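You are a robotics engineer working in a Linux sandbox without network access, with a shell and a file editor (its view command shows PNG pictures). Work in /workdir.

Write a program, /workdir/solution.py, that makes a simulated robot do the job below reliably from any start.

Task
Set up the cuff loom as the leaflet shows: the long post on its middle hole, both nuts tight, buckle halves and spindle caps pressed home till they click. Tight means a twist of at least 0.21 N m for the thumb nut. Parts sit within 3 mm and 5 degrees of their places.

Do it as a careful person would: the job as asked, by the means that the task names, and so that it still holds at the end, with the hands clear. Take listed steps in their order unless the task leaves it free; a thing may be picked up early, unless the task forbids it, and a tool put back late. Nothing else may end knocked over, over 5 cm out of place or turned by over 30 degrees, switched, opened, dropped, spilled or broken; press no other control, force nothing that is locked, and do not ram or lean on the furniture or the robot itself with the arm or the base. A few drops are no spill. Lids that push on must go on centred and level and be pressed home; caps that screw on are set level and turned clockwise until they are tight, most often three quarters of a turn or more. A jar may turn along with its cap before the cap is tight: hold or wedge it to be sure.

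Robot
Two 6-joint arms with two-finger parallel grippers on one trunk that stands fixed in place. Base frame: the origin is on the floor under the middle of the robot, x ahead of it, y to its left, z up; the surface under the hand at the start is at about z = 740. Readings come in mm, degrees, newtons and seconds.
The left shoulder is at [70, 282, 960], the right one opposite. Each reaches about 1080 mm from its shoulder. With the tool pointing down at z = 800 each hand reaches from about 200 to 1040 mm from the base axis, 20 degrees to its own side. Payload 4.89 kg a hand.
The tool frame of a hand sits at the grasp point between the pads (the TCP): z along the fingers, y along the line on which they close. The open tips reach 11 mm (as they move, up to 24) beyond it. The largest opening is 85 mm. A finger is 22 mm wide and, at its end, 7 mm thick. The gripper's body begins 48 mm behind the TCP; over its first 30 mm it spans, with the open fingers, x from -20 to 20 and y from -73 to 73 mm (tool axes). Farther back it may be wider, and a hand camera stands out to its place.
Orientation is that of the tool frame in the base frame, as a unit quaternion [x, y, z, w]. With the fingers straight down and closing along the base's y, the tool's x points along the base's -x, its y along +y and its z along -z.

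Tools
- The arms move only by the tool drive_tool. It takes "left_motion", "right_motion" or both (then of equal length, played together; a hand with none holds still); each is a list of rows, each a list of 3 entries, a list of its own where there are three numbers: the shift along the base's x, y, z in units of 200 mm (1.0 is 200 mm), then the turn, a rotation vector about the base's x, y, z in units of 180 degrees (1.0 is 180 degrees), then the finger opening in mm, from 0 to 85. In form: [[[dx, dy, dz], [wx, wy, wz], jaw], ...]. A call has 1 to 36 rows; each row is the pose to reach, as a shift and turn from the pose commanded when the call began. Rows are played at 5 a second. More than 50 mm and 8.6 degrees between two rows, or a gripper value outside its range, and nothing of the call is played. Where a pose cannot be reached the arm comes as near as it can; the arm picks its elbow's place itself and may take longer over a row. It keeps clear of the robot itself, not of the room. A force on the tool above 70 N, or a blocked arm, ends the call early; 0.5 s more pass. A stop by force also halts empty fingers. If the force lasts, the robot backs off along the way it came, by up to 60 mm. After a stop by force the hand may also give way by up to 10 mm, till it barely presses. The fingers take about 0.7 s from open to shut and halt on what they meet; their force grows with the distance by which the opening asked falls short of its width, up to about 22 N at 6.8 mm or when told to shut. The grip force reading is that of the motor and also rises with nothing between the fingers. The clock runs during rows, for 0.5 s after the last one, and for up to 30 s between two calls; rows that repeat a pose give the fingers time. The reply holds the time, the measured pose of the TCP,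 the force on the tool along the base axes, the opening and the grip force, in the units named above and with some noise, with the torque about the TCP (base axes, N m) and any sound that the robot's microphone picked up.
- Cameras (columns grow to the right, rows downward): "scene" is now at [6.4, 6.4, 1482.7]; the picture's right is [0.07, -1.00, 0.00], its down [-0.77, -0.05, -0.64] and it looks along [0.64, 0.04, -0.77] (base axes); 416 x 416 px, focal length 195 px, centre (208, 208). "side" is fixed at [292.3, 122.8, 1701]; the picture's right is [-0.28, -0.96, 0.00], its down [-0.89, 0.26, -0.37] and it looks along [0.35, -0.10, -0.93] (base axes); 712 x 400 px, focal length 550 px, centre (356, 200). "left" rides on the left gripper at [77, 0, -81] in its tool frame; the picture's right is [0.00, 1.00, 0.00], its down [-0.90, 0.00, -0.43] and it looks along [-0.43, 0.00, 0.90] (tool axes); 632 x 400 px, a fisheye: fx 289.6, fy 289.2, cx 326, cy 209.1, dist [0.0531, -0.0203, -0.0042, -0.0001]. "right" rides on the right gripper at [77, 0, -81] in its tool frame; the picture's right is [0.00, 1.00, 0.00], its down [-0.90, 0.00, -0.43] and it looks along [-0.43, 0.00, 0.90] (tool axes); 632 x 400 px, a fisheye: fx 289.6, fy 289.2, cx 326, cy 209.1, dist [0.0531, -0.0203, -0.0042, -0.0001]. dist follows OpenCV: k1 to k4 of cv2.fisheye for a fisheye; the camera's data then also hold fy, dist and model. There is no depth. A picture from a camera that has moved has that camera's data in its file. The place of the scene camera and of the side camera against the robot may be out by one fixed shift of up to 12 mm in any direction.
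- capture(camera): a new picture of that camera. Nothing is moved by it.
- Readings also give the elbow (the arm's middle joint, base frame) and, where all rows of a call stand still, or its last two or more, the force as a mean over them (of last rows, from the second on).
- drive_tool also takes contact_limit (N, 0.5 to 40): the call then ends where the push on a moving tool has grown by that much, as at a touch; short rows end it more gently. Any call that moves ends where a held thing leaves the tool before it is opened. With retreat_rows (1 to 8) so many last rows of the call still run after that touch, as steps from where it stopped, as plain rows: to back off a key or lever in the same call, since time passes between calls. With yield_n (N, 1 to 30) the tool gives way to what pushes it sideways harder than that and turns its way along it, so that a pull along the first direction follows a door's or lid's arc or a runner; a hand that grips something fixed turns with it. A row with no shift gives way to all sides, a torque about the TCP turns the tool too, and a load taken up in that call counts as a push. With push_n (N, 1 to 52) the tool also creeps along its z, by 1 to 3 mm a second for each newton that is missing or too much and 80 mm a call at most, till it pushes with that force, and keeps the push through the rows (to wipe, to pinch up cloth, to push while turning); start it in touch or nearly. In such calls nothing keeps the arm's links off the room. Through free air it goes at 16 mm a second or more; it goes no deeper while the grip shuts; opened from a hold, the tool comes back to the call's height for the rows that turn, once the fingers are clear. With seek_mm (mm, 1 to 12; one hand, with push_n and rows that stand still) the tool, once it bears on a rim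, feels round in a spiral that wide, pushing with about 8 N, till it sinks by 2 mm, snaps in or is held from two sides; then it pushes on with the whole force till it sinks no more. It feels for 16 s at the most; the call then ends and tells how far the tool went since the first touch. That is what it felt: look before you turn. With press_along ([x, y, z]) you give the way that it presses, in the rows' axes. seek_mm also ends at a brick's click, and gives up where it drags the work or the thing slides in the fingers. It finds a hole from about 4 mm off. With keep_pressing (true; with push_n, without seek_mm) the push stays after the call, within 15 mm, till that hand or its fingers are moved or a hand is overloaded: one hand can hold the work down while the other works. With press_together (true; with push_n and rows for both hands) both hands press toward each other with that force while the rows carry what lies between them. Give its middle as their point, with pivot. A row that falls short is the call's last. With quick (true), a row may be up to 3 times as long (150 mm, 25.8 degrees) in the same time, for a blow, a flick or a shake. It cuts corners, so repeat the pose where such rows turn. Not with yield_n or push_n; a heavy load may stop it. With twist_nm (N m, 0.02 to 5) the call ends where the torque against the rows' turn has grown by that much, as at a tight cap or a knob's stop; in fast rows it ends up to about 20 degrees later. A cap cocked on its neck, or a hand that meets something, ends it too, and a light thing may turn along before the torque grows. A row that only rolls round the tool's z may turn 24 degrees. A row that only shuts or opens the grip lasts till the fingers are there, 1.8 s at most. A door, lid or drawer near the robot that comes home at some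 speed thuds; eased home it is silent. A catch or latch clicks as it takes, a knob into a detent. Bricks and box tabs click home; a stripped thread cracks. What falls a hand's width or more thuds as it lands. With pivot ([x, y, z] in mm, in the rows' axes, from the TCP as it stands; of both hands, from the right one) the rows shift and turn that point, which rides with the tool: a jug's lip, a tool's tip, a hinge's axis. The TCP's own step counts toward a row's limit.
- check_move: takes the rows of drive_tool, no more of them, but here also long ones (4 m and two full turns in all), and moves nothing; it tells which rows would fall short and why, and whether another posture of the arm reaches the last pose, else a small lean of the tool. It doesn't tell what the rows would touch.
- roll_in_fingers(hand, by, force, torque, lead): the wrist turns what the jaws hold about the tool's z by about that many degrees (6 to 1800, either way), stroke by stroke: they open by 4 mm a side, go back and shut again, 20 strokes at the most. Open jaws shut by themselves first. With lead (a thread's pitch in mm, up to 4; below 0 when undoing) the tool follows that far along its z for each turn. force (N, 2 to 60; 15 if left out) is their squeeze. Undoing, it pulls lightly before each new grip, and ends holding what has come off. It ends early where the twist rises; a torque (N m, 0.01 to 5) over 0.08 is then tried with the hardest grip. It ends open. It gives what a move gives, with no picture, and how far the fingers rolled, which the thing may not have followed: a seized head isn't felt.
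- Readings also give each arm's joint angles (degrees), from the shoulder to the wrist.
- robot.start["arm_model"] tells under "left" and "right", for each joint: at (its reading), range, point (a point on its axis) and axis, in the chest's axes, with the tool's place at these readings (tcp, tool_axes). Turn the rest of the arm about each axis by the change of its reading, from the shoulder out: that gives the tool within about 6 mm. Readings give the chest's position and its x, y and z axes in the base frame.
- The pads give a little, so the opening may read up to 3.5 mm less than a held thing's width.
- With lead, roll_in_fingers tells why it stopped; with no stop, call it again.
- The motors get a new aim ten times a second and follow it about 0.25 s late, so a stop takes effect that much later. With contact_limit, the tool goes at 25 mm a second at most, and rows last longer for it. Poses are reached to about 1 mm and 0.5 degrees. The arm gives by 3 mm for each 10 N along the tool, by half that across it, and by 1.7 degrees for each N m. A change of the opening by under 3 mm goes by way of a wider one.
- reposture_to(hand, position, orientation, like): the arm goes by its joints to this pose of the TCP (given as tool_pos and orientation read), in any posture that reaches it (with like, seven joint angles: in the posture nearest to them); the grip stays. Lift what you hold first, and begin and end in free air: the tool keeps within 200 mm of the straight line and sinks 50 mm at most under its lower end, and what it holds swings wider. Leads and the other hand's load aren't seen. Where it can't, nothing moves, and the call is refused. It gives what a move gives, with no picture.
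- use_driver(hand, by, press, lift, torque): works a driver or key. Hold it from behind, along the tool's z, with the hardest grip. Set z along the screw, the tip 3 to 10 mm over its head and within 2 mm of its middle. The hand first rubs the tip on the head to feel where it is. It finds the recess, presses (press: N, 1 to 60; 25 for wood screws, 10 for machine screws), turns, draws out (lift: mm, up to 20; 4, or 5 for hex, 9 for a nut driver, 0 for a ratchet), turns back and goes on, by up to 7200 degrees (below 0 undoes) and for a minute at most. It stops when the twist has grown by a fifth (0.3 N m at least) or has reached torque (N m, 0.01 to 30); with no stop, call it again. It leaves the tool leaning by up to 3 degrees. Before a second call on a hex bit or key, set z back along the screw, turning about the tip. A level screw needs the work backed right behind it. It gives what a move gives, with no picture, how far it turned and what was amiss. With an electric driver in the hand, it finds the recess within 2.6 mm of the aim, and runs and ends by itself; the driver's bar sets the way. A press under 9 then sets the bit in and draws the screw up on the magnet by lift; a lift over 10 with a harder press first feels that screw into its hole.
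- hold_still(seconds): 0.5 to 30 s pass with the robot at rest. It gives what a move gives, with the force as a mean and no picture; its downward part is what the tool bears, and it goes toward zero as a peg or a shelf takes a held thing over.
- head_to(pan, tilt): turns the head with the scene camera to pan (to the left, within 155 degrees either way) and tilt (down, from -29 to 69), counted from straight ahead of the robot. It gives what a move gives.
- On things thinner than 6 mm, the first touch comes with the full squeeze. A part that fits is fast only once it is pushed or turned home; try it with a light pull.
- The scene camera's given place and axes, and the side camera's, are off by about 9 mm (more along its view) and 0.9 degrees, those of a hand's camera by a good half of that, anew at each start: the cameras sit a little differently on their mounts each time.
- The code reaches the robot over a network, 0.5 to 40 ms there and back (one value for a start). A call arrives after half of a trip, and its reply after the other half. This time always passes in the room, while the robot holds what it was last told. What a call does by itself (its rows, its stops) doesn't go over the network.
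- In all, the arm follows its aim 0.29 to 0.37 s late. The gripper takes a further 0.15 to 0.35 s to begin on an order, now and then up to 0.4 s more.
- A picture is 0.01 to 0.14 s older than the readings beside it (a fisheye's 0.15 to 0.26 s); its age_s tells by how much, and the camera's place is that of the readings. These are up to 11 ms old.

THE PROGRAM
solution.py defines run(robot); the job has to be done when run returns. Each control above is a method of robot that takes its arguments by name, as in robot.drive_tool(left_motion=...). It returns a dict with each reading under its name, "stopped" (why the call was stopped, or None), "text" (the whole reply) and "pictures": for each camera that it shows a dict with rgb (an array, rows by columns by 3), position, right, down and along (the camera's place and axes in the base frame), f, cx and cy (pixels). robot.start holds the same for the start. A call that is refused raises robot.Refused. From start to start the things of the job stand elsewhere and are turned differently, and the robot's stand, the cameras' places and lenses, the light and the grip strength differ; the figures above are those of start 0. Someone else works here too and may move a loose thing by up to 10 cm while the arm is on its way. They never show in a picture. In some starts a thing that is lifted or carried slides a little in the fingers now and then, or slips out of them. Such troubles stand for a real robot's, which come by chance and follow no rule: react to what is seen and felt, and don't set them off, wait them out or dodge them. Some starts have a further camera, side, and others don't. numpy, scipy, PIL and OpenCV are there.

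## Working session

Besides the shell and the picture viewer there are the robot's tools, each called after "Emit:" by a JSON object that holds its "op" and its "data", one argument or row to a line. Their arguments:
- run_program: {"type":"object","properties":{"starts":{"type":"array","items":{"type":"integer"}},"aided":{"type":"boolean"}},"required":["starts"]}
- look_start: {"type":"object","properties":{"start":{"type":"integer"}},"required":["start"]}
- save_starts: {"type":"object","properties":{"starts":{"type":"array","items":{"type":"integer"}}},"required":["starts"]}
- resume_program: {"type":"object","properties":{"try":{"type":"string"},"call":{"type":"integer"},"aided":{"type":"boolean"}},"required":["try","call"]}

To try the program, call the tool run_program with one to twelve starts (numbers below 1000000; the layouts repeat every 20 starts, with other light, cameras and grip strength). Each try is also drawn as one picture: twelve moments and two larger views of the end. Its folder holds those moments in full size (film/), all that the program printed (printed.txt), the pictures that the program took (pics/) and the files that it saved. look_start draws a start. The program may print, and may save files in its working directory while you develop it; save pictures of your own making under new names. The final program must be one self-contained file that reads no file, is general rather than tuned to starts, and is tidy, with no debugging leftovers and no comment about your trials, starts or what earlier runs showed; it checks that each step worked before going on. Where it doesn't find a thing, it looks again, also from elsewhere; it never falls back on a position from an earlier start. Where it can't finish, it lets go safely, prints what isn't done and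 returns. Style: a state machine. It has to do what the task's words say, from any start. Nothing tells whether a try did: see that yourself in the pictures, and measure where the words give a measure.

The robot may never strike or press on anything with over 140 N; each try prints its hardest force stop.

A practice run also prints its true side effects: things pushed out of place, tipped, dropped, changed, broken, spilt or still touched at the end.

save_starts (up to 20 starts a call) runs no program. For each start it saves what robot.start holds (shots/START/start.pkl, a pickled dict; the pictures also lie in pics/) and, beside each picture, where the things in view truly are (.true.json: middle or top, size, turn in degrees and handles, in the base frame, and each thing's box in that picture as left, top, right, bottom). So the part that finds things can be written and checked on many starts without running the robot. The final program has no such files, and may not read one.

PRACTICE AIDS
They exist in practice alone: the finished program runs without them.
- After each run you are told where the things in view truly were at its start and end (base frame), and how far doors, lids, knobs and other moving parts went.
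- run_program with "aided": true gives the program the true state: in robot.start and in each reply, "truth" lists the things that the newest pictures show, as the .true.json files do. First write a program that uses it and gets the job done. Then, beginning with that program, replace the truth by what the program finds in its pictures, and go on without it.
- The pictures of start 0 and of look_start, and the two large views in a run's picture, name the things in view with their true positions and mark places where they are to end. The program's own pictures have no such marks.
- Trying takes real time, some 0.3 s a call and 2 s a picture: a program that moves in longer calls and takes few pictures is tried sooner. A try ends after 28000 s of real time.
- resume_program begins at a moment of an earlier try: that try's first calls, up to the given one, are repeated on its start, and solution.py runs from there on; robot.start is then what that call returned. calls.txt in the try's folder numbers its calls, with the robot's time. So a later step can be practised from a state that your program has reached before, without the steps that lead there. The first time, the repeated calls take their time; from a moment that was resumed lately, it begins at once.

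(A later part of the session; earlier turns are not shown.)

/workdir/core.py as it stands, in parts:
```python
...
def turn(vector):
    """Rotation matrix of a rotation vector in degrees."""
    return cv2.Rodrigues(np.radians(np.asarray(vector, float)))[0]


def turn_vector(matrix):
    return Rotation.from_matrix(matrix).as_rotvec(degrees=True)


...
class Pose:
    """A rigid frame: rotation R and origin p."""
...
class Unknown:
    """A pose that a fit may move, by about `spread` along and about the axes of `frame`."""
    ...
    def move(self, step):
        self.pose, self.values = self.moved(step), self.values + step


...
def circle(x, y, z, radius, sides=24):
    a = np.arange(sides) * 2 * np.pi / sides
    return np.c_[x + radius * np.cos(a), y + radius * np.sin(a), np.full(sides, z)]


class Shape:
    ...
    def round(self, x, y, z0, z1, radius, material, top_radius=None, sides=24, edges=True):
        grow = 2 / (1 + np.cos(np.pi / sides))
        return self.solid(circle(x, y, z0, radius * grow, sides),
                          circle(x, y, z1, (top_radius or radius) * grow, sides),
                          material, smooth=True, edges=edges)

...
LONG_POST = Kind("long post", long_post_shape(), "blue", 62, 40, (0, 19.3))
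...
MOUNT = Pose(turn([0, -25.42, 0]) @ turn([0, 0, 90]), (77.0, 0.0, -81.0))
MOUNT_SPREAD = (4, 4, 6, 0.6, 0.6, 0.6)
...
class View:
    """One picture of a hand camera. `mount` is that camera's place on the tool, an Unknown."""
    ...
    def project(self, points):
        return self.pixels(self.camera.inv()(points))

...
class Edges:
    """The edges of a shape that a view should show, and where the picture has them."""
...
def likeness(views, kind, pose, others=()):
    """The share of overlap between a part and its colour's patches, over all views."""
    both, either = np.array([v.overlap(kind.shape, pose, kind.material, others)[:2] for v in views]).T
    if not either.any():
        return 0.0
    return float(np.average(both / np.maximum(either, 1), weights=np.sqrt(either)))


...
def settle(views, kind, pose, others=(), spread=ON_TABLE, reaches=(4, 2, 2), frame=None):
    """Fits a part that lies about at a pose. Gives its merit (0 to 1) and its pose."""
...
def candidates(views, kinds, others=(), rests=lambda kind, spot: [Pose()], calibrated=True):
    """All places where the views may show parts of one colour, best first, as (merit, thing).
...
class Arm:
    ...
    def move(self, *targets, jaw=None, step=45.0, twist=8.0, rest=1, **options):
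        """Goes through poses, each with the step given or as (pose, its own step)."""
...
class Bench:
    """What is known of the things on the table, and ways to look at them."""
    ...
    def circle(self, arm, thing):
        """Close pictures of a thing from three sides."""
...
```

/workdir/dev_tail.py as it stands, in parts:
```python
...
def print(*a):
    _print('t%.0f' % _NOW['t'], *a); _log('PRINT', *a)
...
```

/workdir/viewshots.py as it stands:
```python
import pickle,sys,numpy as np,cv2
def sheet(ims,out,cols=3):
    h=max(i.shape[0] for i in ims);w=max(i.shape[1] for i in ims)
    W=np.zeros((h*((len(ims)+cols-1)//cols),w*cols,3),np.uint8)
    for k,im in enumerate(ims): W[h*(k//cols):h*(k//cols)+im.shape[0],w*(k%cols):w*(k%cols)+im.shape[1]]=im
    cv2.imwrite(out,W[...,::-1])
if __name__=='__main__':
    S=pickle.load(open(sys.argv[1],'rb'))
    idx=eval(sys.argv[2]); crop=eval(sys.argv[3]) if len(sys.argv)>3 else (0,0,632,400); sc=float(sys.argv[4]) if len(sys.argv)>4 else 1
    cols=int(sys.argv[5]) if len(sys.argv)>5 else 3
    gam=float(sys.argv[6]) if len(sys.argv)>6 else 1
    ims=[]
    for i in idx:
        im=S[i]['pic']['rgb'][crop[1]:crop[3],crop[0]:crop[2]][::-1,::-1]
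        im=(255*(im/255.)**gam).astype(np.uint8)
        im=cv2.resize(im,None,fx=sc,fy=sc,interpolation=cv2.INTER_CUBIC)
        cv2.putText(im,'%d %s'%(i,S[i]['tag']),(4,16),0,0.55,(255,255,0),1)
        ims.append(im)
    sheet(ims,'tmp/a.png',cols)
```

Emit:
{"op": "run_program", "data": {
  "starts": [40,41,42,43],
  "aided": true
}}

```text
start 40: the program ran to its end; ended at 376 s after 130 calls; force stops 0; side effects: none; picture: runs/017_start40/film.png
truly, at the start (base frame, mm): cuff loom bed middle [604.0, 50.0, 761.0], turned -90.0 degrees; short post middle [668.0, -110.0, 770.0], turned 88.0 degrees; long post middle [702.0, 242.0, 770.0], turned -71.0 degrees; bobbin spindle middle [748.0, 76.0, 781.0], turned 90.0 degrees; orange bobbin middle [492.0, 344.0, 762.0], turned 26.0 degrees; bobbin spindle middle [748.0, 24.0, 781.0], turned 90.0 degrees; green bobbin middle [718.0, -253.0, 762.0], turned 0.0 degrees; red buckle tongue middle [621.0, -269.0, 746.0], turned 20.0 degrees; red buckle socket middle [597.0, 357.0, 746.0], turned -169.0 degrees; thumb nut middle [698.0, 382.0, 747.0], turned 90.0 degrees; thumb nut middle [748.0, -139.0, 747.0], turned 80.0 degrees; spindle cap middle [491.0, 232.0, 749.0], turned -36.0 degrees; spindle cap middle [493.0, -186.0, 749.0], turned -54.0 degrees; guide plate middle [678.0, -350.0, 745.0], turned -98.0 degrees; pin block middle [573.0, -360.0, 752.0], turned -78.0 degrees; ball post middle [693.0, -435.0, 756.0], turned -90.0 degrees
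truly, at the end (base frame, mm): cuff loom bed middle [604.0, 50.0, 761.0], turned -90.0 degrees; short post middle [573.0, 208.0, 788.0], turned 89.0 degrees; long post middle [707.0, 306.0, 770.0], turned -81.0 degrees; bobbin spindle middle [748.0, 76.0, 781.0], turned 90.0 degrees; orange bobbin middle [492.0, 344.0, 762.0], turned 26.0 degrees; bobbin spindle middle [748.0, 24.0, 781.0], turned 90.0 degrees; green bobbin middle [718.0, -253.0, 762.0], turned 0.0 degrees; red buckle tongue middle [621.0, -269.0, 746.0], turned 20.0 degrees; red buckle socket middle [597.0, 357.0, 746.0], turned -169.0 degrees; thumb nut middle [698.0, 382.0, 747.0], turned 90.0 degrees; thumb nut middle [748.0, -139.0, 747.0], turned 80.0 degrees; spindle cap middle [491.0, 232.0, 749.0], turned -36.0 degrees; spindle cap middle [493.0, -186.0, 749.0], turned -54.0 degrees; purple sample bracelet middle [472.0, 527.0, 749.0], turned 132.0 degrees; pink tier middle [348.0, 530.0, 761.0], turned -103.0 degrees; frame pin middle [565.0, -642.0, 801.0], turned 90.0 degrees
t125 short post: stopped 22.0 mm short of its place
t146 short post: done
t376 not done: long post
t376 not done: nut of the short post
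t376 not done: nut of the long post
t376 not done: buckle tongue
t376 not done: buckle socket
t376 not done: spindle of the orange bobbin
t376 not done: spindle of the green bobbin
t376 not done: orange bobbin
t376 not done: green bobbin
t376 not done: cap of the orange bobbin
t376 not done: cap of the green bobbin
real 502 s, sim 376 s, calls 130, pics 46

start 41: the program ran to its end; ended at 347 s after 116 calls; force stops 0; side effects: none; picture: runs/017_start41/film.png
truly, at the start (base frame, mm): cuff loom bed middle [494.0, 89.0, 761.0], turned -78.0 degrees; short post middle [660.0, -36.0, 770.0], turned 93.0 degrees; long post middle [683.0, 274.0, 770.0], turned -124.0 degrees; bobbin spindle middle [698.0, 126.0, 781.0], turned 90.0 degrees; orange bobbin middle [693.0, 406.0, 762.0], turned -96.0 degrees; bobbin spindle middle [698.0, 74.0, 781.0], turned 90.0 degrees; green bobbin middle [643.0, -192.0, 762.0], turned 73.0 degrees; red buckle tongue middle [499.0, -193.0, 746.0], turned -9.0 degrees; red buckle socket middle [421.0, 384.0, 746.0], turned -139.0 degrees; thumb nut middle [620.0, 448.0, 747.0], turned -42.0 degrees; thumb nut middle [436.0, -224.0, 747.0], turned 117.0 degrees; spindle cap middle [652.0, 65.0, 749.0], turned -168.0 degrees; spindle cap middle [751.0, -112.0, 749.0], turned 54.0 degrees; guide plate middle [628.0, -300.0, 745.0], turned -98.0 degrees; pin block middle [523.0, -310.0, 752.0], turned -78.0 degrees; ball post middle [643.0, -385.0, 756.0], turned -90.0 degrees
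truly, at the end (base frame, mm): cuff loom bed middle [494.0, 89.0, 761.0], turned -78.0 degrees; short post middle [442.0, 182.0, 791.0], turned 99.0 degrees; long post middle [683.0, 274.0, 770.0], turned -124.0 degrees; bobbin spindle middle [698.0, 126.0, 781.0], turned 90.0 degrees; orange bobbin middle [693.0, 406.0, 762.0], turned -96.0 degrees; bobbin spindle middle [698.0, 74.0, 781.0], turned 90.0 degrees; green bobbin middle [643.0, -192.0, 762.0], turned 73.0 degrees; red buckle tongue middle [499.0, -193.0, 746.0], turned -9.0 degrees; red buckle socket middle [421.0, 384.0, 746.0], turned -139.0 degrees; thumb nut middle [620.0, 448.0, 747.0], turned -42.0 degrees; thumb nut middle [436.0, -224.0, 747.0], turned 117.0 degrees; spindle cap middle [652.0, 65.0, 749.0], turned -168.0 degrees; spindle cap middle [751.0, -112.0, 749.0], turned 54.0 degrees; frame pin middle [515.0, -592.0, 801.0], turned 90.0 degrees; frame pin middle [550.0, -611.0, 801.0], turned 90.0 degrees; purple sample bracelet middle [422.0, 577.0, 749.0], turned 132.0 degrees
t124 short post: stopped 23.1 mm short of its place
t128 short post: the part slipped out of the fingers
t347 not done: short post
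t347 not done: long post
t347 not done: nut of the short post
t347 not done: nut of the long post
t347 not done: buckle tongue
t347 not done: buckle socket
t347 not done: spindle of the orange bobbin
t347 not done: spindle of the green bobbin
t347 not done: orange bobbin
t347 not done: green bobbin
t347 not done: cap of the orange bobbin
t347 not done: cap of the green bobbin
real 429 s, sim 347 s, calls 116, pics 42

start 42: the program ran to its end; ended at 418 s after 172 calls; force stops 0; side effects: cuff nut1 is still touched; picture: runs/017_start42/film.png
truly, at the start (base frame, mm): cuff loom bed middle [572.0, -103.0, 761.0], turned -97.0 degrees; short post middle [748.0, -220.0, 770.0], turned 77.0 degrees; long post middle [738.0, 121.0, 770.0], turned -88.0 degrees; bobbin spindle middle [798.0, -74.0, 781.0], turned 90.0 degrees; orange bobbin middle [498.0, 247.0, 762.0], turned 5.0 degrees; bobbin spindle middle [798.0, -126.0, 781.0], turned 90.0 degrees; green bobbin middle [833.0, -281.0, 762.0], turned 131.0 degrees; red buckle tongue middle [733.0, -337.0, 746.0], turned -20.0 degrees; red buckle socket middle [598.0, 175.0, 746.0], turned 175.0 degrees; thumb nut middle [816.0, 33.0, 747.0], turned 82.0 degrees; thumb nut middle [838.0, -23.0, 747.0], turned -125.0 degrees; spindle cap middle [640.0, 278.0, 749.0], turned 22.0 degrees; spindle cap middle [943.0, -327.0, 749.0], turned 125.0 degrees; pin block middle [623.0, -510.0, 752.0], turned -78.0 degrees; guide plate middle [728.0, -500.0, 745.0], turned -98.0 degrees; ball post middle [743.0, -585.0, 756.0], turned -90.0 degrees
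truly, at the end (base frame, mm): cuff loom bed middle [593.0, -102.0, 761.0], turned -106.0 degrees; short post middle [606.0, 58.0, 788.0], turned 72.0 degrees; long post middle [526.0, -219.0, 788.0], turned -104.0 degrees; bobbin spindle middle [798.0, -74.0, 781.0], turned 90.0 degrees; orange bobbin middle [498.0, 247.0, 762.0], turned 5.0 degrees; bobbin spindle middle [798.0, -126.0, 781.0], turned 90.0 degrees; green bobbin middle [833.0, -281.0, 762.0], turned 131.0 degrees; red buckle tongue middle [733.0, -337.0, 746.0], turned -20.0 degrees; red buckle socket middle [598.0, 175.0, 746.0], turned 175.0 degrees; thumb nut middle [614.0, 85.0, 777.0], turned -36.0 degrees; thumb nut middle [609.0, 80.0, 846.0], turned -141.0 degrees; spindle cap middle [640.0, 278.0, 749.0], turned 22.0 degrees; spindle cap middle [943.0, -327.0, 749.0], turned 125.0 degrees; pin block middle [623.0, -510.0, 752.0], turned -78.0 degrees; white sample bracelet middle [644.0, 373.0, 749.0], turned -58.0 degrees; purple sample bracelet middle [522.0, 377.0, 749.0], turned 132.0 degrees
t129 short post: stopped 22.2 mm short of its place
t150 short post: done
t190 long post: done
t384 nut of the short post: the nut doesn't get tight
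t416 nut of the short post: the bed isn't where it was
real 472 s, sim 418 s, calls 172, pics 23

start 43: the program ran to its end; ended at 425 s after 153 calls; force stops 0; side effects: cuff nut1 is still touched; picture: runs/017_start43/film.png
truly, at the start (base frame, mm): cuff loom bed middle [554.0, 50.0, 761.0], turned -90.0 degrees; short post middle [652.0, -70.0, 770.0], turned 110.0 degrees; long post middle [633.0, 214.0, 770.0], turned -101.0 degrees; bobbin spindle middle [698.0, 76.0, 781.0], turned 90.0 degrees; orange bobbin middle [742.0, 166.0, 762.0], turned 24.0 degrees; bobbin spindle middle [698.0, 24.0, 781.0], turned 90.0 degrees; green bobbin middle [685.0, -171.0, 762.0], turned -164.0 degrees; red buckle tongue middle [540.0, -234.0, 746.0], turned -4.0 degrees; red buckle socket middle [654.0, 328.0, 746.0], turned -154.0 degrees; thumb nut middle [392.0, 139.0, 747.0], turned -166.0 degrees; thumb nut middle [603.0, -222.0, 747.0], turned 12.0 degrees; spindle cap middle [705.0, 232.0, 749.0], turned 70.0 degrees; spindle cap middle [441.0, -132.0, 749.0], turned -111.0 degrees; guide plate middle [628.0, -350.0, 745.0], turned -98.0 degrees; pin block middle [523.0, -360.0, 752.0], turned -78.0 degrees; ball post middle [643.0, -435.0, 756.0], turned -90.0 degrees
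truly, at the end (base frame, mm): cuff loom bed middle [576.0, 57.0, 761.0], turned -101.0 degrees; short post middle [575.0, 218.0, 788.0], turned 78.0 degrees; long post middle [521.0, -66.0, 788.0], turned -99.0 degrees; bobbin spindle middle [698.0, 76.0, 781.0], turned 90.0 degrees; orange bobbin middle [742.0, 166.0, 762.0], turned 24.0 degrees; bobbin spindle middle [698.0, 24.0, 781.0], turned 90.0 degrees; green bobbin middle [685.0, -171.0, 762.0], turned -164.0 degrees; red buckle tongue middle [540.0, -234.0, 746.0], turned -4.0 degrees; red buckle socket middle [654.0, 328.0, 746.0], turned -154.0 degrees; thumb nut middle [580.0, 245.0, 776.0], turned -79.0 degrees; thumb nut middle [522.0, 279.0, 847.0], turned 103.0 degrees; spindle cap middle [705.0, 232.0, 749.0], turned 70.0 degrees; spindle cap middle [441.0, -132.0, 749.0], turned -111.0 degrees; purple sample bracelet middle [422.0, 527.0, 749.0], turned 132.0 degrees; teal tier middle [443.0, 650.0, 761.0], turned -86.0 degrees; white sample bracelet middle [544.0, 523.0, 749.0], turned -58.0 degrees
t123 short post: stopped 22.3 mm short of its place
t144 short post: done
t183 long post: done
t388 nut of the short post: the nut doesn't get tight
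t423 nut of the short post: the bed isn't where it was
real 488 s, sim 425 s, calls 153, pics 23
```

```bash
cd /workdir; cut -c1-230 runs/017_start40/log.txt | sed -n '28,125p'
```

```text
   #23 capture pic 10
     candidates short post 0.84 [ 668. -111.  771.] t0; long post 0.57 [702. 241. 771.] t0; long post 0.38 [707. 296. 771.] t0;
     candidates orange bobbin 0.94 [491. 344. 762.] t0;
     candidates green bobbin 0.93 [ 719. -253.  762.] t0;
     candidates buckle socket 0.90 [597. 357. 746.] t0; buckle tongue 0.85 [ 621. -269.  746.] t0; buckle tongue 0.20 [1029.  100.  746.] t0;
     candidates thumb nut 0.84 [ 748. -139.  748.] t0; thumb nut 0.62 [697. 382. 748.] t0; thumb nut 0.56 [ 697. -435.  748.] t0;
     candidates spindle cap 0.89 [491. 231. 749.] t0; spindle cap 0.87 [ 494. -187.  749.] t0; spindle cap 0.67 [613. 361. 749.] t0; spindle cap 0.59 [ 559. -613.  749.] t0;
     bed share 0.80 [573.01  49.75 740.  ] yaw -90.0 tilt 0.0 moved [-1.99  0.75  0.  ]
     bed share 0.65 [573.08  49.73 740.  ] yaw 90.1 tilt 0.0 moved [-1.92  0.73  0.  ]
     candidates spindle block 0.79 [748.  50. 748.] t0; spindle block 0.70 [ 704. -546.  748.] t0; spindle block 0.44 [ 701. -475.  748.] t0; spindle block 0.23 [ 551. -357.  748.] t0;
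     settle find_spindles spindle merit 0.85 [747.74  23.85 744.  ] yaw 90.2 tilt 0.0 moved [-0.62 -0.    0.  ] truth-est [ 0.26  0.15 -0.5 ] tilt 0
     settle find_spindles spindle merit 0.86 [747.75  76.   744.  ] yaw 90.2 tilt 0.0 moved [-0.45  0.15  0.  ] truth-est [ 0.25 -0.   -0.5 ] tilt 0
     settle find_spindles spindle merit 0.33 [ 703.84 -571.77  744.  ] yaw 90.0 tilt 0.0 moved [-0.13 -0.06  0.  ] truth-est [ 44.16 595.77  -0.5 ] tilt 0
     settle find_spindles spindle merit 0.32 [ 703.6  -520.34  744.  ] yaw 90.0 tilt 0.0 moved [-0.36 -0.64  0.  ] truth-est [ 44.4  544.34  -0.5 ] tilt 0
     settle find_spindles spindle merit 0.29 [ 701.75 -500.73  744.  ] yaw 92.0 tilt 0.0 moved [0.27 0.63 0.  ] truth-est [ 46.25 524.73  -0.5 ] tilt 0
     settle find_spindles spindle merit 0.32 [ 698.88 -448.74  744.  ] yaw 92.0 tilt 0.0 moved [-0.81  0.65  0.  ] truth-est [ 49.12 472.74  -0.5 ] tilt 0
     settle find_spindles spindle merit 0.18 [ 525.54 -362.17  744.  ] yaw 11.9 tilt 0.0 moved [-0.01  0.18  0.  ] truth-est [222.46 386.17  -0.5 ] tilt 0
     settle find_spindles spindle merit 0.46 [ 577.98 -352.18  744.  ] yaw 11.9 tilt 0.0 moved [ 1.54 -0.57  0.  ] truth-est [170.02 376.18  -0.5 ] tilt 0
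     mounts [array([-1.54, -7.35,  7.53, -0.19,  0.09,  0.07]), array([ 1.88, -1.58,  2.47,  0.32,  0.59,  0.11])] bed [573.01  49.75 740.  ] yaw -90.0 tilt 0.0
      short post [ 667.99 -127.03  740.  ] yaw -91.6 tilt 0.0
      orange bobbin [491.58 344.11 740.  ] yaw 0.0 tilt 0.0
      green bobbin [ 718.64 -252.53  740.  ] yaw 0.0 tilt 0.0
      buckle socket [574.7  352.52 740.  ] yaw -168.7 tilt 0.0
      buckle tongue [ 620.41 -269.31  740.  ] yaw -159.8 tilt 0.0
      thumb nut [ 747.56 -138.93  740.  ] yaw 0.0 tilt 0.0
      spindle cap [491.41 231.42 740.  ] yaw 0.0 tilt 0.0
      spindle cap [ 493.48 -186.86  740.  ] yaw 0.0 tilt 0.0
      spindle [747.74  23.85 744.  ] yaw 90.2 tilt 0.0
      spindle [747.75  76.   744.  ] yaw 90.2 tilt 0.0
STATE choose  t63
STATE locate short post t63
   #24 l t99 [ 666.8 -125.6  887.3] yaw 88.5 tilt 0.2 F [-0.2 -0.2  0.6] Tz 0.0 w 68.3 j6 -59.0 
   #25 capture pic 11
     settle locate short post merit 0.92 [ 668.02 -126.68  740.  ] yaw -91.5 tilt 0.0 moved [ 0.19 -1.25  0.  ] truth-est [-0.45  0.16 -0.55] tilt 90
STATE pick short post t99
   #26 l t101 [ 668.7 -126.7  887.3] yaw 88.5 tilt 0.4 F [ 0.1  0.2 -0.1] Tz -0.01 w 56.6 j6 -59.1 
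   #27 l t108 [ 668.1 -128.2  781. ] yaw 88.5 tilt 0.4 F [0.7 0.1 0.4] Tz -0.01 w 56.6 j6 -58.7 {'contact_limit': 4}
   #28 l t110 [ 668.2 -128.5  780.3] yaw 88.5 tilt 0.4 F [-0.4 -0.2  1.1] Tz -0.02 w 40.1 j6 -58.8 
   #29 l t112 [ 667.8 -129.6  880.4] yaw 88.5 tilt 0.4 F [-0.4  0.1 -1.6] Tz 0.0 w 40.1 j6 -58.7 
     in_hand [ 1.58  0.   40.31] lean [0. 0.]
STATE aim short post t112
   #30 l t115 [572.6 130.4 879.7] yaw 90.0 tilt 0.1 F [ 0.3 -0.2 -1.8] Tz 0.0 w 40.1 j6 -73.7 
   #31 capture pic 12
     settle aim short post merit 0.90 [572.78 130.35 839.01] yaw -89.9 tilt 1.1 moved [ 0.13 -1.07 -0.72] truth-est [-0.74  0.55  0.76] tilt 90
     bed share 0.76 [573.27  50.08 740.  ] yaw -89.9 tilt 0.0 moved [0.26 0.33 0.  ]
     in_hand [-0.11  0.12 40.69] lean [1.18 0.08]
STATE insert short post t115
   #32 l t116 [574.  191.  881.6] yaw 89.9 tilt 0.9 F [-0.3 -0.8 -2.2] Tz -0.01 w 40.1 j6 -79.4 
   #33 l t119 [572.3 189.6 830.9] yaw 89.8 tilt 1.3 F [-0.7  0.2 -2.6] Tz 0.02 w 40.1 j6 -79.1 {'contact_limit': 4}
   #34 l t121 [573.3 191.  829.3] yaw 89.8 tilt 1.5 F [ 1.2 -0.2 -1.5] Tz 0.0 w 40.1 j6 -79.2 
   #35 l t122 [572.3 189.8 827.1] yaw 89.8 tilt 0.8 F [ 0.6 -0.2 -0.7] Tz -0.01 w 40.1 j6 -79.3 
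   #36 l t123 [572.6 190.9 824.9] yaw 90.4 tilt 1.3 F [ 0.1 -0.2 -1.8] Tz 0.02 w 40.1 j6 -78.7 
   #37 l t125 [573.3 189.4 820.7] yaw 89.8 tilt 1.3 F [ 1.3 -1.3 -0.8] Tz 0.01 w 40.1 j6 -79.1 {'contact_limit': 4} | stopped in row 8 (left hand): the force on the tool changed by as much as was asked; the commanded pose now lies
PRINT short post: stopped 22.0 mm short of its place
   #38 l t126 [572.8 190.5 829.3] yaw 89.8 tilt 1.3 F [ 1.   0.2 -1.4] Tz 0.0 w 40.1 j6 -79.2 
   #39 l t128 [574.2 190.7 879.6] yaw 89.8 tilt 1.3 F [ 0.   0.4 -0.5] Tz 0.02 w 40.1 j6 -79.2 
STATE aim short post t128
   #40 l t130 [572.2 130.7 880.1] yaw 90.0 tilt 1.0 F [ 1.3 -0.1 -1.7] Tz 0.01 w 40.1 j6 -73.3 
   #41 capture pic 13
     settle aim short post merit 0.91 [572.65 131.23 839.28] yaw -89.8 tilt 0.3 moved [ 0.04 -0.06 -0.1 ] truth-est [-0.44  1.17  1.21] tilt 91
     bed share 0.74 [573.01  49.9  740.  ] yaw -89.9 tilt 0.0 moved [-0.26 -0.18  0.  ]
     in_hand [-0.1   0.17 40.82] lean [1.04 0.09]
STATE insert short post t130
   #42 l t132 [574.9 189.5 879.5] yaw 89.9 tilt 1.0 F [ 0.1  0.5 -1.2] Tz 0.01 w 40.1 j6 -79.3 
   #43 l t134 [573.2 190.3 832.8] yaw 89.9 tilt 1.1 F [ 0.7  0.7 -1.1] Tz -0.02 w 40.1 j6 -79.3 {'contact_limit': 4}
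   #44 l t136 [573.  190.5 829. ] yaw 89.8 tilt 1.1 F [ 0.   0.4 -1.4] Tz -0.03 w 40.1 j6 -79.3 
   #45 l t137 [574.4 190.7 827.7] yaw 89.9 tilt 1.1 F [ 0.3  0.2 -1.5] Tz 0.0 w 40.1 j6 -79.4 
   #46 l t138 [573.6 190.5 825.7] yaw 89.9 tilt 1.1 F [ 1.2  0.  -0.8] Tz -0.02 w 40.1 j6 -79.4 
   #47 l t143 [572.4 189.7 798.5] yaw 89.8 tilt 1.0 F [ 0.2 -0.1 -0.5] Tz -0.05 w 40.1 j6 -79.3 {'contact_limit': 4} | stopped in row 19 (left hand): the force on the tool changed by as much as was asked; the commanded pose now li
STATE release short post t143
   #48 l t144 [572.3 189.7 798.5] yaw 89.8 tilt 1.0 F [-0.4  0.3  0.1] Tz -0.02 w 55.7 j6 -79.3 
   #49 l t146 [572.1 190.  903.9] yaw 89.8 tilt 0.4 F [0.1 0.5 0.1] Tz 0.0 w 55.7 j6 -79.6 
STATE check short post t146
   #50 capture pic 14
     settle measure short post merit 0.88 [572.4  191.28 758.  ] yaw -90.0 tilt 0.0 moved [-0.45  0.37  0.  ] truth-est [ 0.59  0.2  -0.55] tilt 90
PRINT short post: done
STATE choose short post t146
STATE search long post t146
   #51 l t149 [ 599.4  151.3 1029.2] yaw 89.8 tilt 0.1 F [ 1.3 -0.4 -0.8] Tz 0.02 w 85.2 j6 -76.6 
   #52 capture pic 15
   #53 l t152 [ 601.5  437.3 1028.9] yaw 89.8 tilt 0.1 F [-0.1  1.   0.2] Tz 0.05 w 85.2 j6 -106.3 
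   #54 capture pic 16
   #55 l t157 [ 429.   541.7 1001.8] yaw 179.9 tilt 0.2 F [-0.6 -0.2  0.5] Tz 0.01 w 85.2 j6 -38.5 
   #56 r t162 [ 600.1 -147.9 1029.1] yaw -89.8 tilt 0.1 F [ 0.7 -0.2 -0.9] Tz 0.0 w 85.5 j6 -76.2 
   #57 capture pic 17
   #58 r t165 [ 599.  -438.9 1031.6] yaw -89.8 tilt 0.1 F [ 0.2  0.  -0.5] Tz -0.01 w 85.5 j6 -106.4 
   #59 capture pic 18
     candidates long post 0.64 [709. 297. 771.] t0;
STATE choose long post t165
STATE search long post t165
   #60 r t172 [ 432.1 -543.5  998.6] yaw 179.9 tilt 0.3 F [ 0.7  0.5 -0.5] Tz 0.02 w 85.5 j6 -38.3 
   #61 l t178 [ 599.4  149.1 1028.9] yaw 90.4 tilt 0.4 F [-0.4  0.8 -0.4] Tz -0.01 w 85.2 j6 -75.7 
   #62 capture pic 19
   #63 l t181 [ 600.2  439.8 1032. ] yaw 89.8 tilt 0.3 F [-0.6 -0.2 -0.3] Tz 0.03 w 85.2 j6 -106.8 
   #64 capture pic 20
   #65 l t186 [ 431.4  542.  1000. ] yaw 180.0 tilt 0.1 F [-0.1 -0.2 -0.3] Tz 0.0 w 85.2 j6 -38.2 
   #66 r t191 [ 599.4 -151.6 1030.5] yaw -90.3 tilt 0.5 F [-1.2  0.2  0.6] Tz -0.02 w 85.5 j6 -76.0 
   #67 capture pic 21
```

```bash
cd /workdir && cat > rec.py <<'E'
from core import *
import pickle,glob
np.set_printoptions(suppress=True,precision=2,linewidth=220)
def load(run): return pickle.load(open(glob.glob(f'/workdir/runs/{run}*/rec.pkl')[0],'rb'))
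def pose(o,h): return Pose(Rotation.from_quat(o[h+'_orientation']).as_matrix(),o[h+'_tool_pos'])
def views(R,mounts=None):
    mounts=mounts or {h:Unknown(MOUNT,MOUNT_SPREAD,MOUNT) for h in('left','right')}
    V={};last=R[0][2]
    for h in('left','right'): V[h]=View(last['pictures'][h],pose(last,h),last[h+'_width'],mounts[h])
    k=0
    for n,(name,kw,o) in enumerate(R):
        if name=='capture':
            h=kw['camera'];k+=1;V[k]=View(o['pictures'][h],pose(last,h),last[h+'_width'],mounts[h]);V[k].side=h
            t=o.get('truth');V[k].truth=t['things'] if isinstance(t,dict) else t
        elif 'left_tool_pos' in o: last=o
    return V,mounts
def logged_mounts(run):
    import re
    l=[l for l in open(glob.glob(f'/workdir/runs/{run}*/log.txt')[0]) if 'mounts' in l][-1]
    a=[np.array([float(x) for x in m.split(',')]) for m in re.findall(r'array\(\[(.*?)\]\)',l)]
    M={}
    for h,v in zip(('left','right'),a): M[h]=Unknown(MOUNT,MOUNT_SPREAD,MOUNT);M[h].move(v)
    return M
E
python3 - <<'E'
from rec import *
R=load('017_start40')
print(R[37][2]['text']);print(R[47][2]['stopped'])
cmd={h:pose(R[0][2],h) for h in('left','right')}
for n,(name,kw,o) in enumerate(R[:50]):
    if name!='drive_tool': continue
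    h='left' if 'left_motion' in kw else 'right';r=kw[h+'_motion'][-1]
    cmd[h]=Pose(turn(np.array(r[1])*180)@cmd[h].R,cmd[h].p+np.array(r[0])*200)
    P=pose(o,h)
    print(n,h[0],len(kw[h+'_motion']),np.array(r[0])*200,'err',P.p-cmd[h].p,turn_vector(P.R@cmd[h].R.T),np.array(o[h+'_joint angles']),'STOP' if o['stopped'] else '')
    if o['stopped']: cmd[h]=P
E
grep -n -A22 'STATE insert nut' runs/017_start43/log.txt | cut -c1-250 | head -40
```

```text
time_s: 125.3
left_tool_pos: [573.3, 189.4, 820.7]
left_orientation: [0.708, 0.706, 0.008, -0.008]
left_force: [1.3, -1.3, -0.8]
left_ft_torque: [-0.06, 0.01, 0.01]
left_width: 40.1
left_finger_force: 41.7
left_joint angles: [11.0, 24.7, 0.0, 111.5, 136.0, 91.2, -79.1]
left_elbow: [233.0, 377.1, 1346.6]
right_tool_pos: [430.5, -538.6, 1000.0]
right_orientation: [0.0, 1.0, 0.0, 0.002]
right_force: [0.1, 0.2, 0.5]
right_ft_torque: [0.01, 0.0, 0.01]
right_width: 85.5
right_finger_force: 0.0
right_joint angles: [-38.0, -14.4, 0.0, 123.8, 109.6, 89.9, -38.0]
right_elbow: [-19.5, -348.9, 1369.7]
left joints allow a turn about the tool's z of: [90.0, -250.0]
chest position: [0.1, 0.1, 959.9]
chest axes: [[1.0, 0.0, 0.0], [0.0, 1.0, 0.0], [0.0, 0.0, 1.0]]
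head pan, tilt: [0.7, 55.1]
stopped in row 8 (left hand): the force on the tool changed by as much as was asked; the commanded pose now lies on the row's line, as far along as the tool got
stopped in row 19 (left hand): the force on the tool changed by as much as was asked; the commanded pose now lies on the row's line, as far along as the tool got
1 r 17 [-225.8 -263.1  -24.6] err [-1.1 -0.1  1.3] [0. 0. 0.] [-38.3 -14.5   0.  123.6 109.1  90.  -38.3] 
2 l 19 [-50.2 -73.8  20.3] err [ 0.   0.3 -0.1] [0.16 0.   0.16] [ 13.8  15.    0.   89.6 104.4  90.2 -76.1] 
4 l 13 [  0.  289.7   0.1] err [-0.3  1.5  0.7] [ 0.16 -0.16  0.32] [ -16.6    6.3    0.    99.9  106.3   90.  -106.5] 
6 l 20 [-169.7   98.8  -30.8] err [ 0.1 -0.6  0.3] [ 0.16 -0.07 -0.13] [-37.9 -14.4   0.  123.8 109.6  89.9 -38.4] 
7 r 22 [171.1 390.1  28.7] err [-2.1  0.3  1. ] [0.   0.16 0.16] [ 13.8  14.9   0.   89.7 104.4  89.9 -76.5] 
9 r 13 [   1.  -290.4    0.3] err [0.7 1.4 0.5] [-0.   -0.32  0.  ] [ -16.3    6.6    0.    99.9  106.8   89.9 -106.1] 
11 r 21 [131.42 315.99 -99.5 ] err [ 0.68 -0.79  1.1 ] [ 0.13 -0.12  0.11] [ 13.   36.5   0.   72.8 109.4  89.6  12.9] 
13 r 18 [-56.09 -12.3  -70.6 ] err [-0.73  1.9   0.3 ] [-0.03  0.09  0.07] [ 13.4  33.9   0.   88.8 122.5  89.9  88.5] 
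15 r 25 [ 1.41 26.28  0.8 ] err [0.26 0.32 0.  ] [-0.11 -0.16 -0.05] [ 15.5  35.2   0.   86.3 121.7  90.1 -59.4] 
17 r 25 [-249.1 -430.   140.3] err [0.36 1.52 0.2 ] [-0.19 -0.16 -0.05] [-38.  -14.5   0.  123.8 109.5  89.9 -38. ] 
18 l 21 [ 337.66 -295.41  -69.6 ] err [-0.46  1.21  0.7 ] [ 0.05  0.28 -0.25] [  3.3  35.8   0.   73.9 109.4  89.9   3.2] 
20 l 18 [-55.55 -16.3  -70.4 ] err [0.99 0.41 0.2 ] [0.1  0.17 0.12] [  5.   34.    0.   88.4 122.3  89.8 -69.6] 
22 l 25 [-1.45 29.78  0.5 ] err [ 0.84  0.03 -0.1 ] [-0.15  0.07  0.  ] [  2.6  33.    0.   90.2 123.   90.   77.5] 
24 l 27 [ -43.81 -383.63   26.4 ] err [-0.34  1.46  1.1 ] [-0.01 -0.19  0.12] [ 32.5  50.    0.   55.4 105.7  89.9 -59. ] 
26 l 2 [ 1.22 -1.08  0.  ] err [0.34 1.44 1.1 ] [-0.16  0.13  0.13] [ 32.4  50.6   0.   54.2 104.7  89.7 -59.1] 
27 l 32 [  -0.68    0.02 -105.32] err [ 0.42 -0.08  0.12] [ 0.16 -0.03  0.14] [ 32.7  56.7   0.   59.1 115.7  90.4 -58.7] 
28 l 1 [0. 0. 0.] err [ 0.52 -0.38 -0.58] [ 0.16 -0.03  0.14] [ 32.7  56.7   0.   59.1 115.8  90.3 -58.8] 
29 l 6 [  0.    0.  100.1] err [ 0.12 -1.48 -0.59] [ 0.16 -0.03  0.14] [ 32.8  51.1   0.   54.4 105.5  90.3 -58.7] 
30 l 14 [-94.85 258.77  -0.09] err [-0.23 -0.25 -1.19] [ 0.24 -0.11  0.1 ] [ 16.4  21.8   0.  104.7 126.5  90.1 -73.7] 
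32 l 3 [ 0.32 59.96  0.  ] err [0.84 0.39 0.71] [-0.04 -0.11  0.07] [ 10.6  18.7   0.  108.8 127.5  90.9 -79.4] 
33 l 11 [ -1.08  -0.64 -49.92] err [ 0.22 -0.38 -0.07] [ 0.08 -0.04 -0.05] [ 11.   23.6   0.  111.3 134.6  91.3 -79.1] 
34 l 3 [ 0.62  0.76 -1.72] err [0.6  0.26 0.05] [ 0.36  0.04 -0.16] [ 10.8  23.8   0.  111.3 134.8  91.3 -79.2] 
35 l 3 [-0.38 -0.64 -2.12] err [-0.03 -0.3  -0.03] [-0.01  0.12 -0.27] [ 10.7  23.8   0.  111.6 135.3  90.8 -79.3] 
36 l 3 [ 0.62  0.56 -1.92] err [-0.35  0.24 -0.31] [0.11 0.19 0.19] [ 10.8  24.1   0.  111.6 135.5  91.3 -78.7] 
37 l 21 [  0.32  -0.54 -30.22] err [ 0.03 -0.72 25.71] [0.24 0.27 0.08] [ 11.   24.7   0.  111.5 136.   91.2 -79.1] STOP
38 l 3 [0.   0.   7.98] err [-0.5   1.1   0.62] [0. 0. 0.] [ 10.9  23.7   0.  111.3 134.8  91.3 -79.2] 
39 l 4 [ 0.    0.   51.42] err [ 0.9  1.3 -0.5] [0. 0. 0.] [ 10.8  19.1   0.  108.6 127.5  91.3 -79.2] 
40 l 8 [ -1.33 -60.33   1.08] err [ 0.23  1.63 -1.08] [-0.28 -0.33  0.05] [ 16.7  21.8   0.  104.7 126.6  91.  -73.3] 
42 l 3 [ 1.64 59.57  0.  ] err [ 1.28  0.86 -1.68] [-0.35 -0.24  0.07] [ 10.8  19.2   0.  108.5 127.4  91.  -79.3] 
43 l 11 [ -1.06   0.77 -47.68] err [ 0.64  0.89 -0.7 ] [-0.34 -0.07  0.09] [ 10.8  23.4   0.  111.2 134.3  91.  -79.3] 
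44 l 4 [ 0.64 -0.03 -3.48] err [-0.2   1.13 -1.02] [-0.33 -0.38  0.03] [ 10.8  23.6   0.  111.7 135.5  91.1 -79.3] 
45 l 3 [ 0.84 -0.23 -1.68] err [ 0.35  1.56 -0.64] [-0.31 -0.21  0.06] [ 10.7  24.    0.  111.2 134.9  90.9 -79.4] 
46 l 3 [-0.56 -0.43 -2.38] err [ 0.11  1.79 -0.26] [-0.3  -0.04  0.08] [ 10.7  24.1   0.  111.4 135.3  90.9 -79.4] 
47 l 21 [ -0.96  -0.23 -30.88] err [-0.13  1.23  3.42] [-0.45 -0.36  0.02] [ 10.8  26.9   0.  112.8 139.9  91.  -79.3] STOP
48 l 1 [0. 0. 0.] err [-0.1  0.   0. ] [0. 0. 0.] [ 10.8  26.9   0.  112.8 139.9  91.  -79.3] 
49 l 7 [  0.    0.  105.6] err [-0.3  0.3 -0.2] [ 0.41  0.08 -0.  ] [ 10.5  16.7   0.  107.5 124.1  90.4 -79.6] 
154:STATE insert nut of the short post t203
155-   #76 l t204 [522.  235.5 870.7] yaw -179.8 tilt 0.6 F [-0.3 -0.4 -0.7] Tz -0.01 w 29.0 j6 6.2 
156-   #77 l t207 [524.5 234.6 822.2] yaw -179.3 tilt 0.4 F [-0.1 -0.1 -0.8] Tz 0.01 w 29.0 j6 7.0 {'contact_limit': 4}
157-   #78 l t208 [522.5 234.4 820.2] yaw -179.8 tilt 0.5 F [ 0.1  0.1 -0.3] Tz -0.04 w 29.0 j6 6.5 
158-   #79 l t210 [522.6 235.6 817.8] yaw -179.8 tilt 0.5 F [-0.4 -0.9 -1. ] Tz 0.0 w 29.0 j6 6.4 
159-   #80 l t211 [522.7 234.6 815.4] yaw -179.8 tilt 0.5 F [ 0.   1.  -0.5] Tz 0.0 w 29.0 j6 6.5 
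160-   #81 l t214 [522.3 234.9 804.5] yaw -179.4 tilt 0.4 F [0.  0.5 0.8] Tz 0.04 w 28.0 j6 6.7 {'contact_limit': 4} | stopped in row 12 (left hand): the force on the tool changed by as much as was asked; the commanded pose now lies on the row's line
161-STATE fasten nut of the short post t214
162-   #82 l t215 [522.4 234.8 804.4] yaw 135.8 tilt 0.2 F [ 0.2  3.1 -0.2] Tz 0.01 w 28.0 j6 -38.1 
163-   #83 l t216 [522.3 233.8 804.1] yaw 135.8 tilt 0.2 F [ 0.9  0.4 -0.1] Tz 0.02 w 38.0 j6 -38.0 
164-   #84 l t218 [522.8 234.7 804.3] yaw -134.6 tilt 0.0 F [ 0.3 -0.1  0.8] Tz -0.01 w 38.0 j6 51.6 
165-   #85 l t228 [522.6 236.1 805.3] yaw 135.5 tilt 0.2 F [ 0.2  0.1 -0.4] Tz 0.03 w 38.5 j6 -38.5 {'twist_nm': 0.12}
166-   #86 l t229 [522.2 234.9 803.7] yaw -134.6 tilt 0.3 F [-0.1 -0.5  0.1] Tz 0.02 w 38.5 j6 51.5 
167-   #87 l t239 [522.1 233.8 803.3] yaw 135.7 tilt 0.2 F [-0.4  0.2 -1.3] Tz 0.02 w 38.5 j6 -37.9 {'twist_nm': 0.12}
168-   #88 l t240 [522.5 235.6 802.9] yaw -134.4 tilt 0.0 F [0.1 0.3 0.1] Tz 0.0 w 38.5 j6 51.7 
169-   #89 l t251 [522.3 235.4 802.2] yaw 135.3 tilt 0.3 F [-0.6  0.6  0.1] Tz -0.02 w 38.5 j6 -38.6 {'twist_nm': 0.12}
170-   #90 l t252 [521.6 234.1 802.4] yaw -134.0 tilt 0.2 F [-0.1  0.2  0.4] Tz 0.0 w 38.5 j6 52.4 
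171-   #91 l t262 [522.4 235.1 801.4] yaw 135.2 tilt 0.2 F [0.5 0.2 0. ] Tz 0.0 w 38.1 j6 -38.6 {'twist_nm': 0.12}
172-   #92 l t263 [522.8 235.2 800.1] yaw -134.2 tilt 0.3 F [-0.3 -0.1 -1.2] Tz 0.03 w 38.1 j6 51.9 
173-   #93 l t265 [522.  235.1 801.4] yaw 151.0 tilt 0.3 F [ 2.5  2.5 -0.5] Tz -0.03 w 29.8 j6 -22.7 {'twist_nm': 0.12} | stopped in row 5 (left hand): the held thing left the tool; the commanded pose is now the measured one
174-   #94 l t267 [521.7 234.4 801.8] yaw 151.2 tilt 0.2 F [-0.5  0.3  1. ] Tz -0.01 w 38.2 j6 -22.6 
175-   #95 l t268 [521.9 235.  799.8] yaw -134.1 tilt 0.1 F [ 0.2 -0.2 -0.4] Tz -0.05 w 38.2 j6 52.1 
176-   #96 l roll_in_fingers t286 [522.5 235.1 801.7] yaw 142.8 tilt 1.1 F [-1.   0.2  0.4] Tz 0.01 w 44.9 j6 -31.2 {'hand': 'left', 'by': 80, 'lead': 1.25, 'torque': 0.32} | fingers rolled: 80.0 | strokes: 3
```

```bash
cd /workdir && cat >> rec.py <<'E'
from viewshots import sheet
def draw(v,bodies=(),crop=None,sc=1,reach=2,text=''):
    im=cv2.resize(v.rgb,None,fx=sc,fy=sc,interpolation=cv2.INTER_CUBIC) if sc!=1 else v.rgb.copy()
    for s,p in bodies:
        e=Edges(v,s,p,reach,[b for b in bodies if b[1] is not p])
        for q,w in zip(v.project(p(e.points)),e.weight): cv2.circle(im,tuple(int(round(x)) for x in (q+0.5)*sc-0.5),1 if sc>1 else 0,(0,255,0) if w>0 else (255,0,255),-1)
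    if crop is not None:
        c=v.project(np.array(crop[0],float));r=crop[1];x0=int(np.clip(c[0]-r,0,632-2*r));y0=int(np.clip(c[1]-r,0,400-2*r))
        im=im[int(y0*sc):int((y0+2*r)*sc),int(x0*sc):int((x0+2*r)*sc)]
    im=np.ascontiguousarray(im[::-1,::-1]);cv2.putText(im,str(text),(4,16),0,0.55,(255,255,0),1)
    return im
E
python3 - <<'E'
from rec import *
R=load('017_start40');V,M=views(R,logged_mounts('017_start40'))
b=Bench([]);c=candidates([V[k] for k in(15,16,17,18)],[LONG_POST]);print([(m,t.pose.p,t.pose.yaw) for m,t in c])
t=c[0][1]
for k in (15,16): print(k,settle([V[k]],LONG_POST,t.pose)[0],likeness([V[k]],LONG_POST,t.pose))
sheet([draw(V[k],[t.body],(t.middle,100),2,text=k) for k in (1,2,8,9,15,16)],'tmp/a.png',3)
E
head -28 runs/017_start40/log.txt | cut -c1-200 | grep -v capture
```

```text
[(0.6378622556472417, array([704.62, 327.43, 740.  ]), 98.2455124023222), (0.45973752303476717, array([568.96, 150.64, 740.  ]), -91.41261600140061), (0.4043819766644961, array([572.26, 266.97, 740.  ]), 88.57066941309662)]
15 0.7239130434782608 0.8027086383601758
16 0.5427575142003181 0.6109350237717908
STATE survey  t0
   #1 r t4 [ 428.9 -540.1 1001.3] yaw 180.0 tilt 0.0 F [ 0.2 -0.7  0.6] Tz 0.0 w 85.5 j6 -38.3 
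   #2 l t8 [ 600.   150.3 1029.9] yaw 90.2 tilt 0.2 F [-0.7  1.  -0.4] Tz 0.02 w 84.9 j6 -76.1 
   #4 l t12 [ 599.7  441.2 1030.8] yaw 90.2 tilt 0.2 F [ 0.4  0.3 -0.5] Tz -0.02 w 84.9 j6 -106.5 
   #6 l t16 [430.4 537.9 999.6] yaw 179.5 tilt 0.2 F [ 0.3  0.  -0.4] Tz 0.0 w 84.9 j6 -38.4 
   #7 r t22 [ 599.  -149.6 1029.7] yaw -89.8 tilt 0.2 F [ 0.1 -0.1  1.4] Tz 0.01 w 85.5 j6 -76.5 
   #9 r t25 [ 602.8 -438.9 1029.5] yaw -90.2 tilt 0.5 F [ 0.  -0.1 -1. ] Tz -0.01 w 85.5 j6 -106.1 
     candidates long post 0.86 [708. 242. 771.] t0; short post 0.82 [ 674. -123.  771.] t0;
     candidates orange bobbin 0.98 [492. 349. 762.] t0;
     candidates green bobbin 0.95 [ 726. -251.  762.] t0;
     candidates buckle socket 0.92 [600. 362. 746.] t0; buckle tongue 0.91 [ 623. -275.  746.] t0;
   #11 r t32 [ 734.2 -125.1  930.6] yaw -179.9 tilt 0.5 F [-0.3  0.2  0.4] Tz 0.02 w 85.5 j6 12.9 
   #13 r t37 [ 676.7 -134.7  859.2] yaw 105.0 tilt 0.3 F [0.1 0.  0.4] Tz 0.0 w 85.5 j6 88.5 
   #15 r t42 [ 679.1 -110.   859.7] yaw -105.1 tilt 0.1 F [-0.4  0.  -0.3] Tz 0.01 w 85.5 j6 -59.4 
   #17 r t48 [ 430.1 -538.8 1000.2] yaw 180.0 tilt 0.2 F [ 0.  -0.2  0.2] Tz 0.0 w 85.5 j6 -38.0 
   #18 l t53 [767.5 244.3 930.4] yaw 179.9 tilt 0.4 F [-0.7 -0.7  0.4] Tz 0.01 w 84.9 j6 3.2 
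   #20 l t57 [713.4 227.2 859.5] yaw 105.4 tilt 0.2 F [0.2 0.3 0.2] Tz -0.01 w 84.9 j6 -69.6 
   #22 l t63 [711.8 256.6 859.7] yaw -105.1 tilt 0.2 F [ 0.3  0.2 -0.2] Tz -0.01 w 84.9 j6 77.5 
```

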